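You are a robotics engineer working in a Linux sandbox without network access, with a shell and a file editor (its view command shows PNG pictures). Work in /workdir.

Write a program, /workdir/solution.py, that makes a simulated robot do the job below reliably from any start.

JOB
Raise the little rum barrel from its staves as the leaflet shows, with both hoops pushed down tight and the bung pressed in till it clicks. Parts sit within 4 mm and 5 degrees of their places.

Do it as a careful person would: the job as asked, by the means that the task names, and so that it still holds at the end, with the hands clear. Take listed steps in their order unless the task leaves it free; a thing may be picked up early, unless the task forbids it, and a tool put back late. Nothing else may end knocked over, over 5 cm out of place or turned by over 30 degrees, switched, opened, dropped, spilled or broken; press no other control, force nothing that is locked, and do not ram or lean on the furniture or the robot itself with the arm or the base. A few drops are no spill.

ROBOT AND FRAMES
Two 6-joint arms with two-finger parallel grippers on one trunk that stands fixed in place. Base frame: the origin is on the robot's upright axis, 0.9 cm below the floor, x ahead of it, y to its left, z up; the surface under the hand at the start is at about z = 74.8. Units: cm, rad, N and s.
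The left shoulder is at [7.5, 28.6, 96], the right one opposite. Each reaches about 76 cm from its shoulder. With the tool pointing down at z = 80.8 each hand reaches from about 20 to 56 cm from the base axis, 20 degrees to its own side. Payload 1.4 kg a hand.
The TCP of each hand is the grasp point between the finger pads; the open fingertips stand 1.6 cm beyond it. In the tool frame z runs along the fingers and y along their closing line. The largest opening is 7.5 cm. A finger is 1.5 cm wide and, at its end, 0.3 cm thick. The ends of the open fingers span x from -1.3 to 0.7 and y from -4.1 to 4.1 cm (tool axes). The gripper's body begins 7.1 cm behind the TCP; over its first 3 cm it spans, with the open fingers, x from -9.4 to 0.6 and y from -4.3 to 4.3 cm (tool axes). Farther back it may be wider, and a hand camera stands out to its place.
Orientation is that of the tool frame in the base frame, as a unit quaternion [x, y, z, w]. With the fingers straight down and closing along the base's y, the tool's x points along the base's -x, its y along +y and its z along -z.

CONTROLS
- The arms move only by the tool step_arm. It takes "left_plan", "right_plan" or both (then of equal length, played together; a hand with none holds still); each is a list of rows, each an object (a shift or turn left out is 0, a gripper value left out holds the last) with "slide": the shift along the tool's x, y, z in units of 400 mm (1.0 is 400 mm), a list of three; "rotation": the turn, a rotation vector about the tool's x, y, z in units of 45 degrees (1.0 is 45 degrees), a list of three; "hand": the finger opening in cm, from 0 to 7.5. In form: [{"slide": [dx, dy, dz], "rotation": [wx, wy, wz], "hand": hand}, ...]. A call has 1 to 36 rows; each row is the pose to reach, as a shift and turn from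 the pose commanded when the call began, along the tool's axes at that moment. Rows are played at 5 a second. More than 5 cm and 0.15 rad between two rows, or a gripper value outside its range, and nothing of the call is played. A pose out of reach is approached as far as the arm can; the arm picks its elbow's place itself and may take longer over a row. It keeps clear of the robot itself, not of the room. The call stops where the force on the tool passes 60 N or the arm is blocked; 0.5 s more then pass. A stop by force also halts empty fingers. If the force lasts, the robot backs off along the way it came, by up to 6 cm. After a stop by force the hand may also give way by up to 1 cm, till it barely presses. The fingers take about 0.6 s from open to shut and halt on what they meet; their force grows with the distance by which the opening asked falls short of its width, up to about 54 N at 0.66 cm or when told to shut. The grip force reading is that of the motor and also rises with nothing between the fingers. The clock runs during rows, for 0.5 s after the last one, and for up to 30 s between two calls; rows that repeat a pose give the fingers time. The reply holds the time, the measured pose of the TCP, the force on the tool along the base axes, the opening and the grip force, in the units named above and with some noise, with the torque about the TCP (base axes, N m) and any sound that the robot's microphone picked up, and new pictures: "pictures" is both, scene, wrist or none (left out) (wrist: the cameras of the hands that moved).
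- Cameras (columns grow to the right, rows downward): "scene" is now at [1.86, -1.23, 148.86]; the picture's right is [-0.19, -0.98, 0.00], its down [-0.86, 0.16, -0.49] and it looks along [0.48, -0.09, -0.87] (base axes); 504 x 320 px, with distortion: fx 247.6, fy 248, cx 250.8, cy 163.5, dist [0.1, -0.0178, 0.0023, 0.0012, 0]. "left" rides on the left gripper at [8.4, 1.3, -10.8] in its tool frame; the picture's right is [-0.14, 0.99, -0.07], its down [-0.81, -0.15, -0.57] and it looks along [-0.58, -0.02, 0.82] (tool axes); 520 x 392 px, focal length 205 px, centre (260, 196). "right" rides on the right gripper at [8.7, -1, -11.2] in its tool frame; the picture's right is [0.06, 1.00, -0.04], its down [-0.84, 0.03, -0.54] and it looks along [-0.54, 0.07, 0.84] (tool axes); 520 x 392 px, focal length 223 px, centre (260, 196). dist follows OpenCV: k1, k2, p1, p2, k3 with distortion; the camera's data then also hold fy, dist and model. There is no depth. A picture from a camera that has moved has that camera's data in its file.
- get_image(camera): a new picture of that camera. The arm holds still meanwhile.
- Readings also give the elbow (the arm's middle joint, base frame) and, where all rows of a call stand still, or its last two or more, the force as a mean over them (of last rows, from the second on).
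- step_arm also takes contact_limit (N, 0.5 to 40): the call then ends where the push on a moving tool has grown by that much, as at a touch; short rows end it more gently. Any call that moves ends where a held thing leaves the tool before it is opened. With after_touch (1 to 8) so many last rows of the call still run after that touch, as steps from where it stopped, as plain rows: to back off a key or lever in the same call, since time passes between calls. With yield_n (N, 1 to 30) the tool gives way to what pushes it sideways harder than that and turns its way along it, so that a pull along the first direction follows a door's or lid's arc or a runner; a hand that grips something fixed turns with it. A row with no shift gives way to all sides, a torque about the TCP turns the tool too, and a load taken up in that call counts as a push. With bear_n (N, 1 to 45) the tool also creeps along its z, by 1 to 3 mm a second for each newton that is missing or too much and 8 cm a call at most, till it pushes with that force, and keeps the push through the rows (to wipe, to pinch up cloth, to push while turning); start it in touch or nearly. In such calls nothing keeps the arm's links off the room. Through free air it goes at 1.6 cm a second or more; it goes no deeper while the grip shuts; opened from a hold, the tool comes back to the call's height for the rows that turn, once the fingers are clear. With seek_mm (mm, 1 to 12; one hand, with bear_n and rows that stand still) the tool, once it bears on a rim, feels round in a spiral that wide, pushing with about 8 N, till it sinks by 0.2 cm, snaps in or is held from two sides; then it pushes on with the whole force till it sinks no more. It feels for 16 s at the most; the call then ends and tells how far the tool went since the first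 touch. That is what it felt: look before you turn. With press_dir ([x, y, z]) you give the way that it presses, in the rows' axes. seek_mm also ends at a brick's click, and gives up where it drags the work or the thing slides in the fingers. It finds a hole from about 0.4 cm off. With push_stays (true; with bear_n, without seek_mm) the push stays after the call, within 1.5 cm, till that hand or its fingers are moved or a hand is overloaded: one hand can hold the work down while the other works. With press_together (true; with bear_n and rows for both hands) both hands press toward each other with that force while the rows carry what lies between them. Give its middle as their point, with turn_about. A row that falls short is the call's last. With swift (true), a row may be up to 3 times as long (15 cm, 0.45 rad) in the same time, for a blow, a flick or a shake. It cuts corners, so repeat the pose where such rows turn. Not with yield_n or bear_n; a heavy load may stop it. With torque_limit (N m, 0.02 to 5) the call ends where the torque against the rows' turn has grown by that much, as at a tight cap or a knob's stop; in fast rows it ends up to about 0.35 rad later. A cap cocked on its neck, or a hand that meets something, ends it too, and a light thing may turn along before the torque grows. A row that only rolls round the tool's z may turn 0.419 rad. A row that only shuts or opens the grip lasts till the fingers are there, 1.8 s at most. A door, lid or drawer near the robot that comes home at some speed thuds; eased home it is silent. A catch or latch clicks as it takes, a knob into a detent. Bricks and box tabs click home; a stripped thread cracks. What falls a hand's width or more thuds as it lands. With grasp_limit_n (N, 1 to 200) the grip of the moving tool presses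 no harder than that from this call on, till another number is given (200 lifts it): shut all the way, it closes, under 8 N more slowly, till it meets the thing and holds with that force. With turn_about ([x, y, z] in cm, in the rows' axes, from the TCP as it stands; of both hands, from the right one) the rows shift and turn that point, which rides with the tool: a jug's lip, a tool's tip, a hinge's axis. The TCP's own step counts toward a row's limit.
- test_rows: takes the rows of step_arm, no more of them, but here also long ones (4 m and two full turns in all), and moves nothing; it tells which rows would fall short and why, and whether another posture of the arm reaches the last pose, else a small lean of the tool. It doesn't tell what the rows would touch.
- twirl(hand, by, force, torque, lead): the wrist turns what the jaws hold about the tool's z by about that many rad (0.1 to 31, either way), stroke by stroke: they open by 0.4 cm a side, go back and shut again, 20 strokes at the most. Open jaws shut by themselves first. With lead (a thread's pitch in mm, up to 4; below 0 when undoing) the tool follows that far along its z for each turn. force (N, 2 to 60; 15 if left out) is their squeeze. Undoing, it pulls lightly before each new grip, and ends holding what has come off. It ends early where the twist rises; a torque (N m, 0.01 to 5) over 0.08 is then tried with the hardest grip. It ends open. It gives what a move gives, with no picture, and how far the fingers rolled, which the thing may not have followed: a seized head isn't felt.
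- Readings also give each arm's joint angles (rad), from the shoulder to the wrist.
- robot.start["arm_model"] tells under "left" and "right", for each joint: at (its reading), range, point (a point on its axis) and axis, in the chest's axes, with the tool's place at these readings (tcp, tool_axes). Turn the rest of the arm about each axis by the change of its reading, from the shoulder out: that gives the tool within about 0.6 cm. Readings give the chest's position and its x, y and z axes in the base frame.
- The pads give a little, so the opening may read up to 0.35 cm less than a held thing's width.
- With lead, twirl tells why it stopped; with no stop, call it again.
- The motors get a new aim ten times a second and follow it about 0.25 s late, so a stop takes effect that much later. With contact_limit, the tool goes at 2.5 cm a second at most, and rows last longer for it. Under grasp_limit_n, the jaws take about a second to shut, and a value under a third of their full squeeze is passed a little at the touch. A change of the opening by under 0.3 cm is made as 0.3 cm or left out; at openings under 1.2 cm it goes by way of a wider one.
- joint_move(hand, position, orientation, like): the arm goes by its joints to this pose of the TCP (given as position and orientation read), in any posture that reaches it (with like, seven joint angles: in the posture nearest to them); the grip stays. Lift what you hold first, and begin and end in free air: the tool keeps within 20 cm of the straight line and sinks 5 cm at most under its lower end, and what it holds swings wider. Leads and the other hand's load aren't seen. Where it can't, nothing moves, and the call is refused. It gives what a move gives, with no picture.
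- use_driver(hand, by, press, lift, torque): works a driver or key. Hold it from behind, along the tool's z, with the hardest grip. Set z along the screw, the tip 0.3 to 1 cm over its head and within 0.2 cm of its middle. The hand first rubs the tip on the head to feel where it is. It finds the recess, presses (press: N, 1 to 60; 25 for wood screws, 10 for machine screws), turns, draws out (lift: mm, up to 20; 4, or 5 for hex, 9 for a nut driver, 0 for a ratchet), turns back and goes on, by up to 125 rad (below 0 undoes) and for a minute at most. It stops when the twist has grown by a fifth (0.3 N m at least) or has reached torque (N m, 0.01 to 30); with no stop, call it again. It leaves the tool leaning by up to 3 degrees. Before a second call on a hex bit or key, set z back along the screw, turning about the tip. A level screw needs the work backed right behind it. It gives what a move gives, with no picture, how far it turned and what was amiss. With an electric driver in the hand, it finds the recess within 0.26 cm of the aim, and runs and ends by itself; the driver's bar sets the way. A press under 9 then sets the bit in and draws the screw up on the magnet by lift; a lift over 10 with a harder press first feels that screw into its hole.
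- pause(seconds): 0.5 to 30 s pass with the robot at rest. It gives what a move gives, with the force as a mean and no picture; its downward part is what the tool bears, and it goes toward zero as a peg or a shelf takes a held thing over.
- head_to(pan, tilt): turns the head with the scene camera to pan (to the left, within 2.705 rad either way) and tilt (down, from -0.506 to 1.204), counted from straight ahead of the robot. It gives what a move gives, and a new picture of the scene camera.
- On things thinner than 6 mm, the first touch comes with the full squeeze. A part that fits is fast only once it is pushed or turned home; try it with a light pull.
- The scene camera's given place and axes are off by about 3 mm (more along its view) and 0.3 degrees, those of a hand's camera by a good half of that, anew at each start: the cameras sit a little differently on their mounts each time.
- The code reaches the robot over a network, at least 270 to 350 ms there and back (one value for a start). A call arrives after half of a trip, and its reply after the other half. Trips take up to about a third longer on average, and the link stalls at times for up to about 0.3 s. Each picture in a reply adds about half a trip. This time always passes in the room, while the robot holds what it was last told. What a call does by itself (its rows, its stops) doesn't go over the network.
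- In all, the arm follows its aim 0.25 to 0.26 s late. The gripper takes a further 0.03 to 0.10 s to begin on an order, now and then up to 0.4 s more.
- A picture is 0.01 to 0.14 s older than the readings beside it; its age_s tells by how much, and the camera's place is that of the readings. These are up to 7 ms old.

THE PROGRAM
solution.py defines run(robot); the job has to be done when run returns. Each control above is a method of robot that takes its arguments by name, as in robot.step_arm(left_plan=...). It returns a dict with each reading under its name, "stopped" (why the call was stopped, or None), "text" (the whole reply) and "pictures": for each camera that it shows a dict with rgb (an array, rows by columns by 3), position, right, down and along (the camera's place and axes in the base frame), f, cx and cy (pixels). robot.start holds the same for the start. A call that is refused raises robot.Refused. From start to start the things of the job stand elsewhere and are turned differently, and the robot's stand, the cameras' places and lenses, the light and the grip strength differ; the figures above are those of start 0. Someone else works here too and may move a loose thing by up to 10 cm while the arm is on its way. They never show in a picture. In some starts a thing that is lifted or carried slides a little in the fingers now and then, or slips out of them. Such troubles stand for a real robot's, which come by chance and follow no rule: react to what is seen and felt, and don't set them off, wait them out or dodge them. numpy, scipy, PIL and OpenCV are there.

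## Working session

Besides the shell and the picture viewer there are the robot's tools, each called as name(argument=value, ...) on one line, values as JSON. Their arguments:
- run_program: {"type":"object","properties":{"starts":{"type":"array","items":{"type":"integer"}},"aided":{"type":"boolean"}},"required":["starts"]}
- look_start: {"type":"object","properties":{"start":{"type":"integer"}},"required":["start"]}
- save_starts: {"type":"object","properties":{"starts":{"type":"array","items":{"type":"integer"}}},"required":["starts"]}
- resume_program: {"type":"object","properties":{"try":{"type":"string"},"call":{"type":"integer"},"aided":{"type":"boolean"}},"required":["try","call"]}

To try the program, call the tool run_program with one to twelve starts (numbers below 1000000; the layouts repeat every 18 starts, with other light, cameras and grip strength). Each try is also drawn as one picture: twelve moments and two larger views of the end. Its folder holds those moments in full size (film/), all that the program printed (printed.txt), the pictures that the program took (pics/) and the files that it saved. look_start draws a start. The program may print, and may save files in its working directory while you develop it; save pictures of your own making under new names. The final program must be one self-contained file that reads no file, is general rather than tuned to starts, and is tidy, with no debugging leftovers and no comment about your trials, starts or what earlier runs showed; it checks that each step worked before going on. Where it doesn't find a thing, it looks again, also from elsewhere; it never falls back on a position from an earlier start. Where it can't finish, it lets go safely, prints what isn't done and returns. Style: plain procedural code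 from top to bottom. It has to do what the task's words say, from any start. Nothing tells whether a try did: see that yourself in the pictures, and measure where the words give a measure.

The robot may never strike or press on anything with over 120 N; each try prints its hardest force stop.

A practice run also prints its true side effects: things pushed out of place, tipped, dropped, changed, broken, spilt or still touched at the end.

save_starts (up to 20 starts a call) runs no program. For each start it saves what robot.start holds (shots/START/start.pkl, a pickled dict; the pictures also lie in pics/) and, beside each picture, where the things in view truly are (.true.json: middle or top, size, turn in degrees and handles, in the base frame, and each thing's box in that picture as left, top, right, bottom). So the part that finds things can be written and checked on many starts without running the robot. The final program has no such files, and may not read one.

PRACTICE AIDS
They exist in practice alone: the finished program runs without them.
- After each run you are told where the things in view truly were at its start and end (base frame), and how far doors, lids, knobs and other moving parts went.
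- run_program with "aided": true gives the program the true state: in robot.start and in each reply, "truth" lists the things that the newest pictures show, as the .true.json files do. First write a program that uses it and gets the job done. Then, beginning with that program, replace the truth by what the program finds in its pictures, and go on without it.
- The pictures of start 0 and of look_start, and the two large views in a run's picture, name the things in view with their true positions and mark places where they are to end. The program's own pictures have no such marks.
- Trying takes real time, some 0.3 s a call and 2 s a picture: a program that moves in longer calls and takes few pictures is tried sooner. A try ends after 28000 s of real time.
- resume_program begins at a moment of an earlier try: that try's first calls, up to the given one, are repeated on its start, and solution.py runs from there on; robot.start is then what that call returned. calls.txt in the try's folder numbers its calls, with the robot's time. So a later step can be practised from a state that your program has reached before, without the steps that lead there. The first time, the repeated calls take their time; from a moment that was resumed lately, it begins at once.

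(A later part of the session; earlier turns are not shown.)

run_program(starts=[92,94,102,98,76,83,86,99], aided=true)

```text
start 92: the program ran to its end; ended at 220 s after 135 calls; force stops 0; side effects: none; picture: runs/047_start92/film.png
truly, at the start (base frame, cm): barrel foot middle [52.7, 2.7, 76.2], turned -92.0 degrees; tap stave middle [42.2, 2.2, 76.3], turned -175.0 degrees; oak stave middle [66.5, 14.0, 74.8], turned 43.0 degrees; oak stave middle [30.0, 18.9, 74.8], turned -31.0 degrees; oak stave middle [36.7, 31.4, 74.8], turned -93.0 degrees; oak stave middle [35.0, -36.1, 74.8], turned 16.0 degrees; oak stave middle [46.7, -39.7, 74.8], turned 165.0 degrees; oak stave middle [69.2, 3.8, 74.8], turned 44.0 degrees; oak stave middle [40.3, -14.7, 74.8], turned 179.0 degrees; wide hoop middle [69.7, -31.4, 74.5], turned -42.0 degrees; small hoop middle [56.7, 38.5, 74.3], turned 178.0 degrees; barrel head middle [37.4, 0.4, 74.8], turned -55.0 degrees; barrel bung middle [31.4, -12.3, 75.0], turned -174.0 degrees; bung block middle [42.6, -29.4, 76.6], turned -110.0 degrees; stave block middle [56.9, -13.0, 75.2], turned -55.0 degrees; stave block middle [48.5, 20.8, 77.4], turned -80.0 degrees
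truly, at the end (base frame, cm): barrel foot middle [52.7, 2.7, 76.2], turned -92.0 degrees; tap stave middle [42.2, 2.2, 76.3], turned -175.0 degrees; oak stave middle [66.5, 14.0, 74.8], turned 43.0 degrees; oak stave middle [30.0, 18.9, 74.8], turned -31.0 degrees; oak stave middle [36.7, 31.4, 74.8], turned -93.0 degrees; oak stave middle [35.0, -36.1, 74.8], turned 16.0 degrees; oak stave middle [46.7, -39.7, 74.8], turned 165.0 degrees; oak stave middle [69.2, 3.8, 74.8], turned 44.0 degrees; oak stave middle [40.3, -14.7, 74.8], turned 179.0 degrees; wide hoop middle [69.7, -31.4, 74.5], turned -42.0 degrees; barrel head middle [37.3, 0.5, 74.8], turned -56.0 degrees; barrel bung middle [37.3, 0.5, 76.0], turned 125.0 degrees; stave block middle [56.9, -13.0, 75.2], turned -55.0 degrees; bung block middle [42.6, -29.4, 76.6], turned -110.0 degrees; stave block middle [48.5, 20.8, 77.4], turned -80.0 degrees; leaflet middle [83.0, 9.5, 85.9], turned -79.0 degrees

start 94: the program ran to its end; ended at 249 s after 153 calls; force stops 0; side effects: none; picture: runs/047_start94/film.png
truly, at the start (base frame, cm): barrel foot middle [43.8, 11.3, 76.3], turned -67.0 degrees; tap stave middle [26.8, 27.4, 76.8], turned -145.0 degrees; oak stave middle [58.1, 32.6, 75.0], turned -166.0 degrees; oak stave middle [47.2, 37.2, 75.0], turned 71.0 degrees; oak stave middle [33.5, 33.5, 75.2], turned 111.0 degrees; oak stave middle [25.9, -10.1, 75.0], turned 95.0 degrees; oak stave middle [64.2, -9.4, 75.0], turned -28.0 degrees; oak stave middle [55.1, -16.9, 75.0], turned 59.0 degrees; oak stave middle [60.6, 5.1, 75.0], turned -87.0 degrees; wide hoop middle [47.3, 55.5, 74.7], turned 83.0 degrees; small hoop middle [63.7, -29.0, 74.6], turned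 -114.0 degrees; barrel head middle [28.7, 9.4, 75.0], turned 103.0 degrees; barrel bung middle [44.5, -21.1, 75.2], turned -138.0 degrees; stave block middle [41.8, 27.4, 77.4], turned -82.0 degrees; bung block middle [36.3, -18.7, 74.9], turned -71.0 degrees; stave block middle [46.9, -7.1, 77.4], turned -81.0 degrees
truly, at the end (base frame, cm): barrel foot middle [43.8, 11.3, 76.3], turned -67.0 degrees; tap stave middle [26.8, 27.4, 76.8], turned -145.0 degrees; oak stave middle [58.1, 32.6, 75.0], turned -166.0 degrees; oak stave middle [33.5, 33.5, 75.2], turned 111.0 degrees; oak stave middle [25.9, -10.1, 75.0], turned 95.0 degrees; oak stave middle [64.2, -9.4, 75.0], turned -28.0 degrees; oak stave middle [55.1, -16.9, 75.0], turned 59.0 degrees; oak stave middle [60.6, 5.1, 75.0], turned -87.0 degrees; small hoop middle [63.7, -29.0, 74.6], turned -114.0 degrees; barrel head middle [28.6, 9.5, 75.0], turned 104.0 degrees; barrel bung middle [28.6, 9.5, 76.2], turned -106.0 degrees; stave block middle [41.8, 27.4, 77.4], turned -82.0 degrees; bung block middle [36.3, -18.7, 74.9], turned -71.0 degrees; stave block middle [46.9, -7.1, 77.4], turned -81.0 degrees

start 102: the program ran to its end; ended at 329 s after 185 calls; force stops 0; side effects: none; picture: runs/047_start102/film.png
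truly, at the start (base frame, cm): barrel foot middle [51.2, -8.7, 77.3], turned -99.0 degrees; tap stave middle [67.4, 13.6, 77.6], turned -2.0 degrees; oak stave middle [50.5, 27.2, 76.0], turned -2.0 degrees; oak stave middle [39.5, 20.7, 76.0], turned 160.0 degrees; oak stave middle [58.8, 1.5, 77.3], turned -20.0 degrees; oak stave middle [30.8, -16.8, 76.0], turned -61.0 degrees; oak stave middle [58.2, -31.4, 76.0], turned 139.0 degrees; oak stave middle [63.3, -13.9, 76.0], turned 164.0 degrees; oak stave middle [43.0, -31.8, 76.0], turned 78.0 degrees; wide hoop middle [67.3, 32.7, 75.7], turned -108.0 degrees; small hoop middle [42.4, -42.4, 75.6], turned 82.0 degrees; barrel head middle [34.0, -1.5, 76.0], turned 0.0 degrees; barrel bung middle [22.8, -30.4, 76.2], turned -156.0 degrees; stave block middle [44.7, -24.4, 76.4], turned -104.0 degrees; bung block middle [26.8, -36.7, 77.7], turned -116.0 degrees; stave block middle [53.6, 11.0, 78.4], turned -97.0 degrees
truly, at the end (base frame, cm): barrel foot middle [51.2, -8.7, 77.3], turned -99.0 degrees; tap stave middle [67.4, 13.6, 77.6], turned -2.0 degrees; oak stave middle [39.5, 20.7, 76.0], turned 160.0 degrees; oak stave middle [58.8, 1.5, 77.3], turned -20.0 degrees; oak stave middle [30.8, -16.8, 76.0], turned -61.0 degrees; oak stave middle [58.2, -31.4, 76.0], turned 139.0 degrees; oak stave middle [63.3, -13.9, 76.0], turned 164.0 degrees; oak stave middle [43.0, -31.8, 76.0], turned 78.0 degrees; wide hoop middle [67.3, 32.7, 75.7], turned -108.0 degrees; barrel head middle [33.9, -1.8, 76.0], turned 1.0 degrees; barrel bung middle [33.9, -1.8, 77.2], turned 120.0 degrees; stave block middle [44.7, -24.4, 76.4], turned -104.0 degrees; stave block middle [53.6, 11.0, 78.4], turned -97.0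 degrees; leaflet middle [81.3, -17.5, 88.6], turned -102.0 degrees; bung block middle [26.8, -36.7, 77.7], turned -116.0 degrees
Trouble: the bung did not find its hole

start 98: the program ran to its end; ended at 126 s after 63 calls; force stops 0; side effects: none; picture: runs/047_start98/film.png
truly, at the start (base frame, cm): barrel foot middle [48.6, 11.8, 77.1], turned -74.0 degrees; tap stave middle [61.0, 29.7, 77.7], turned 7.0 degrees; oak stave middle [32.3, 17.5, 75.7], turned 25.0 degrees; oak stave middle [34.4, 38.5, 75.7], turned -80.0 degrees; oak stave middle [36.5, 32.2, 75.7], turned 90.0 degrees; oak stave middle [56.0, -15.7, 75.7], turned 102.0 degrees; oak stave middle [35.9, -8.5, 75.7], turned 130.0 degrees; oak stave middle [69.3, 16.1, 75.7], turned 172.0 degrees; oak stave middle [66.8, 2.6, 75.7], turned 110.0 degrees; wide hoop middle [45.8, 49.3, 75.5], turned -147.0 degrees; small hoop middle [72.1, -25.3, 75.3], turned -133.0 degrees; barrel head middle [34.0, 3.3, 75.7], turned 54.0 degrees; stave block middle [47.5, 26.1, 76.1], turned -79.0 degrees; bung block middle [47.6, -23.9, 75.6], turned -135.0 degrees; stave block middle [55.2, -7.1, 78.2], turned -77.0 degrees
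truly, at the end (base frame, cm): 
Trouble: the right hand missed its grip on the bung
Trouble: 'NoneType' object is not subscriptable
Trouble: matmul: Input operand 1 does not have enough dimensions (has 0, gufunc core with signature (n?,k),(k,m?)->(n?,m?) requires 1)

start 76: the program ran to its end; ended at 290 s after 169 calls; force stops 0; side effects: none; picture: runs/047_start76/film.png
truly, at the start (base frame, cm): barrel foot middle [43.8, 11.3, 76.3], turned -67.0 degrees; tap stave middle [24.6, 26.0, 76.4], turned -146.0 degrees; oak stave middle [58.1, 32.6, 75.0], turned -166.0 degrees; oak stave middle [47.2, 37.2, 75.0], turned 71.0 degrees; oak stave middle [33.2, 33.3, 75.0], turned 113.0 degrees; oak stave middle [25.9, -10.1, 75.0], turned 95.0 degrees; oak stave middle [64.2, -9.4, 75.0], turned -28.0 degrees; oak stave middle [55.1, -16.9, 75.0], turned 59.0 degrees; oak stave middle [60.6, 5.1, 75.0], turned -87.0 degrees; wide hoop middle [47.3, 55.5, 74.7], turned 83.0 degrees; small hoop middle [63.7, -29.0, 74.6], turned -114.0 degrees; barrel head middle [28.7, 9.4, 75.0], turned 103.0 degrees; barrel bung middle [44.4, -21.1, 75.2], turned -138.0 degrees; stave block middle [41.8, 27.4, 77.4], turned -82.0 degrees; bung block middle [36.3, -18.7, 74.9], turned -71.0 degrees; stave block middle [46.9, -7.1, 77.4], turned -81.0 degrees
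truly, at the end (base frame, cm): barrel foot middle [43.8, 11.3, 76.3], turned -67.0 degrees; tap stave middle [24.6, 26.0, 76.4], turned -146.0 degrees; oak stave middle [58.1, 32.6, 75.0], turned -166.0 degrees; oak stave middle [33.2, 33.3, 75.0], turned 113.0 degrees; oak stave middle [25.9, -10.1, 75.0], turned 95.0 degrees; oak stave middle [64.2, -9.4, 75.0], turned -28.0 degrees; oak stave middle [55.1, -16.9, 75.0], turned 59.0 degrees; oak stave middle [60.6, 5.1, 75.0], turned -87.0 degrees; wide hoop middle [47.3, 55.5, 74.7], turned 83.0 degrees; small hoop middle [63.7, -29.0, 74.6], turned -114.0 degrees; barrel head middle [32.3, 15.8, 75.0], turned 92.0 degrees; barrel bung middle [32.1, 15.7, 76.7], turned 73.0 degrees; stave block middle [46.9, -7.1, 77.4], turned -81.0 degrees; stave block middle [41.8, 27.4, 77.4], turned -82.0 degrees; bung block middle [36.3, -18.7, 74.9], turned -71.0 degrees; leaflet middle [77.9, 14.9, 86.8], turned -79.0 degrees
refused it found no way there; nothing moved
refused it found no way there; nothing moved
refused it found no way there; nothing moved
Trouble: the right arm was stopped: out of reach
Trouble: the right arm was stopped: out of reach
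Trouble: the head is not where it was thought to be

start 83: the program ran to its end; ended at 267 s after 148 calls; force stops 0; side effects: none; picture: runs/047_start83/film.png
truly, at the start (base frame, cm): barrel foot middle [46.7, -7.2, 76.8], turned -100.0 degrees; tap stave middle [35.2, 11.8, 82.8], turned -85.0 degrees; oak stave middle [31.8, 18.7, 75.5], turned 95.0 degrees; oak stave middle [61.8, 15.9, 75.5], turned -172.0 degrees; oak stave middle [60.9, 4.1, 75.5], turned 117.0 degrees; oak stave middle [49.2, -31.9, 75.5], turned -137.0 degrees; oak stave middle [48.4, -35.8, 76.2], turned 130.0 degrees; oak stave middle [29.3, -25.2, 75.5], turned -102.0 degrees; oak stave middle [64.1, -9.8, 75.5], turned 2.0 degrees; wide hoop middle [67.7, -43.7, 75.2], turned -174.0 degrees; small hoop middle [47.6, 31.1, 75.0], turned -108.0 degrees; barrel head middle [32.4, -5.0, 75.5], turned 74.0 degrees; barrel bung middle [28.8, -38.7, 75.7], turned 152.0 degrees; bung block middle [36.9, -41.0, 75.4], turned -86.0 degrees; stave block middle [48.4, -20.7, 75.8], turned -87.0 degrees; stave block middle [45.8, 12.7, 75.8], turned -85.0 degrees
truly, at the end (base frame, cm): barrel foot middle [46.7, -7.2, 76.8], turned -100.0 degrees; tap stave middle [35.2, 11.8, 82.8], turned -85.0 degrees; oak stave middle [31.8, 18.7, 75.5], turned 95.0 degrees; oak stave middle [61.8, 15.9, 75.5], turned -172.0 degrees; oak stave middle [60.9, 4.1, 75.5], turned 117.0 degrees; oak stave middle [49.2, -31.9, 75.5], turned -137.0 degrees; oak stave middle [29.3, -25.2, 75.5], turned -102.0 degrees; oak stave middle [64.1, -9.8, 75.5], turned 2.0 degrees; wide hoop middle [67.7, -43.7, 75.2], turned -174.0 degrees; small hoop middle [47.6, 31.1, 75.0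], turned -108.0 degrees; barrel head middle [32.2, -5.1, 75.5], turned 74.0 degrees; barrel bung middle [32.2, -5.1, 76.7], turned -61.0 degrees; stave block middle [48.4, -20.7, 75.8], turned -87.0 degrees; stave block middle [45.8, 12.7, 75.8], turned -85.0 degrees

start 86: the program ran to its end; ended at 223 s after 138 calls; force stops 0; side effects: none; picture: runs/047_start86/film.png
truly, at the start (base frame, cm): barrel foot middle [58.7, -0.7, 77.1], turned 107.0 degrees; tap stave middle [51.5, 21.2, 82.8], turned 0.0 degrees; oak stave middle [65.9, 23.5, 75.7], turned -160.0 degrees; oak stave middle [30.3, 16.8, 75.6], turned 41.0 degrees; oak stave middle [45.2, 35.6, 75.6], turned 2.0 degrees; oak stave middle [39.5, 6.0, 75.6], turned -39.0 degrees; oak stave middle [28.3, -19.0, 75.6], turned -36.0 degrees; oak stave middle [63.6, -29.7, 77.0], turned 13.0 degrees; oak stave middle [60.3, -31.4, 75.7], turned -63.0 degrees; wide hoop middle [55.9, 32.6, 75.3], turned -93.0 degrees; small hoop middle [48.3, -34.3, 75.1], turned -101.0 degrees; barrel head middle [31.2, -1.2, 75.6], turned -2.0 degrees; barrel bung middle [33.7, -22.5, 75.9], turned -120.0 degrees; stave block middle [47.8, -16.7, 76.0], turned -96.0 degrees; bung block middle [35.4, -29.3, 75.5], turned -58.0 degrees; stave block middle [51.2, 18.2, 76.0], turned -96.0 degrees
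truly, at the end (base frame, cm): barrel foot middle [58.7, -0.7, 77.1], turned 107.0 degrees; tap stave middle [51.5, 21.2, 82.8], turned 0.0 degrees; oak stave middle [65.9, 23.5, 75.7], turned -160.0 degrees; oak stave middle [30.3, 16.8, 75.6], turned 41.0 degrees; oak stave middle [39.5, 6.0, 75.6], turned -39.0 degrees; oak stave middle [28.3, -19.0, 75.6], turned -36.0 degrees; oak stave middle [63.6, -29.7, 77.0], turned 13.0 degrees; oak stave middle [60.3, -31.4, 75.7], turned -63.0 degrees; wide hoop middle [55.9, 32.6, 75.3], turned -93.0 degrees; small hoop middle [48.3, -34.3, 75.1], turned -101.0 degrees; barrel head middle [31.2, -1.2, 75.6], turned -2.0 degrees; barrel bung middle [31.2, -1.2, 76.9], turned -119.0 degrees; stave block middle [51.2, 18.2, 76.0], turned -96.0 degrees; stave block middle [47.8, -16.7, 76.0], turned -96.0 degrees; bung block middle [35.4, -29.3, 75.5], turned -58.0 degrees

start 99: the program ran to its end; ended at 230 s after 145 calls; force stops 0; side effects: none; picture: runs/047_start99/film.png
truly, at the start (base frame, cm): barrel foot middle [54.7, 9.7, 77.2], turned -175.0 degrees; tap stave middle [25.2, 33.3, 77.5], turned -37.0 degrees; oak stave middle [64.6, 42.9, 75.8], turned -85.0 degrees; oak stave middle [39.5, 35.2, 75.8], turned 90.0 degrees; oak stave middle [39.5, 39.1, 76.3], turned -60.0 degrees; oak stave middle [44.4, -12.3, 76.0], turned 96.0 degrees; oak stave middle [31.6, -6.9, 75.9], turned -56.0 degrees; oak stave middle [55.3, -16.9, 76.0], turned 70.0 degrees; oak stave middle [47.7, -26.6, 76.1], turned 83.0 degrees; wide hoop middle [41.6, 51.5, 75.6], turned -130.0 degrees; small hoop middle [58.2, -27.2, 75.4], turned -77.0 degrees; barrel head middle [34.1, 11.0, 75.9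], turned -24.0 degrees; barrel bung middle [36.4, 0.9, 76.1], turned 105.0 degrees; stave block middle [45.3, 29.5, 78.4], turned -80.0 degrees; bung block middle [40.9, -18.5, 75.8], turned -81.0 degrees; stave block middle [53.1, -5.9, 76.2], turned -109.0 degrees
truly, at the end (base frame, cm): barrel foot middle [54.7, 9.7, 77.2], turned -175.0 degrees; tap stave middle [25.2, 33.3, 77.5], turned -37.0 degrees; oak stave middle [64.6, 42.9, 75.8], turned -85.0 degrees; oak stave middle [39.5, 35.2, 75.8], turned 90.0 degrees; oak stave middle [39.5, 39.1, 76.3], turned -60.0 degrees; oak stave middle [44.4, -12.3, 76.0], turned 96.0 degrees; oak stave middle [31.6, -6.9, 75.9], turned -56.0 degrees; oak stave middle [55.3, -16.9, 76.0], turned 70.0 degrees; oak stave middle [47.7, -26.6, 76.1], turned 83.0 degrees; wide hoop middle [41.6, 51.5, 75.6], turned -130.0 degrees; small hoop middle [58.2, -27.2, 75.4], turned -77.0 degrees; barrel head middle [34.1, 11.0, 75.9], turned -24.0 degrees; barrel bung middle [34.1, 11.0, 77.1], turned -152.0 degrees; stave block middle [53.1, -5.9, 76.2], turned -109.0 degrees; stave block middle [45.3, 29.5, 78.4], turned -80.0 degrees; bung block middle [40.9, -18.5, 75.8], turned -81.0 degrees
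```

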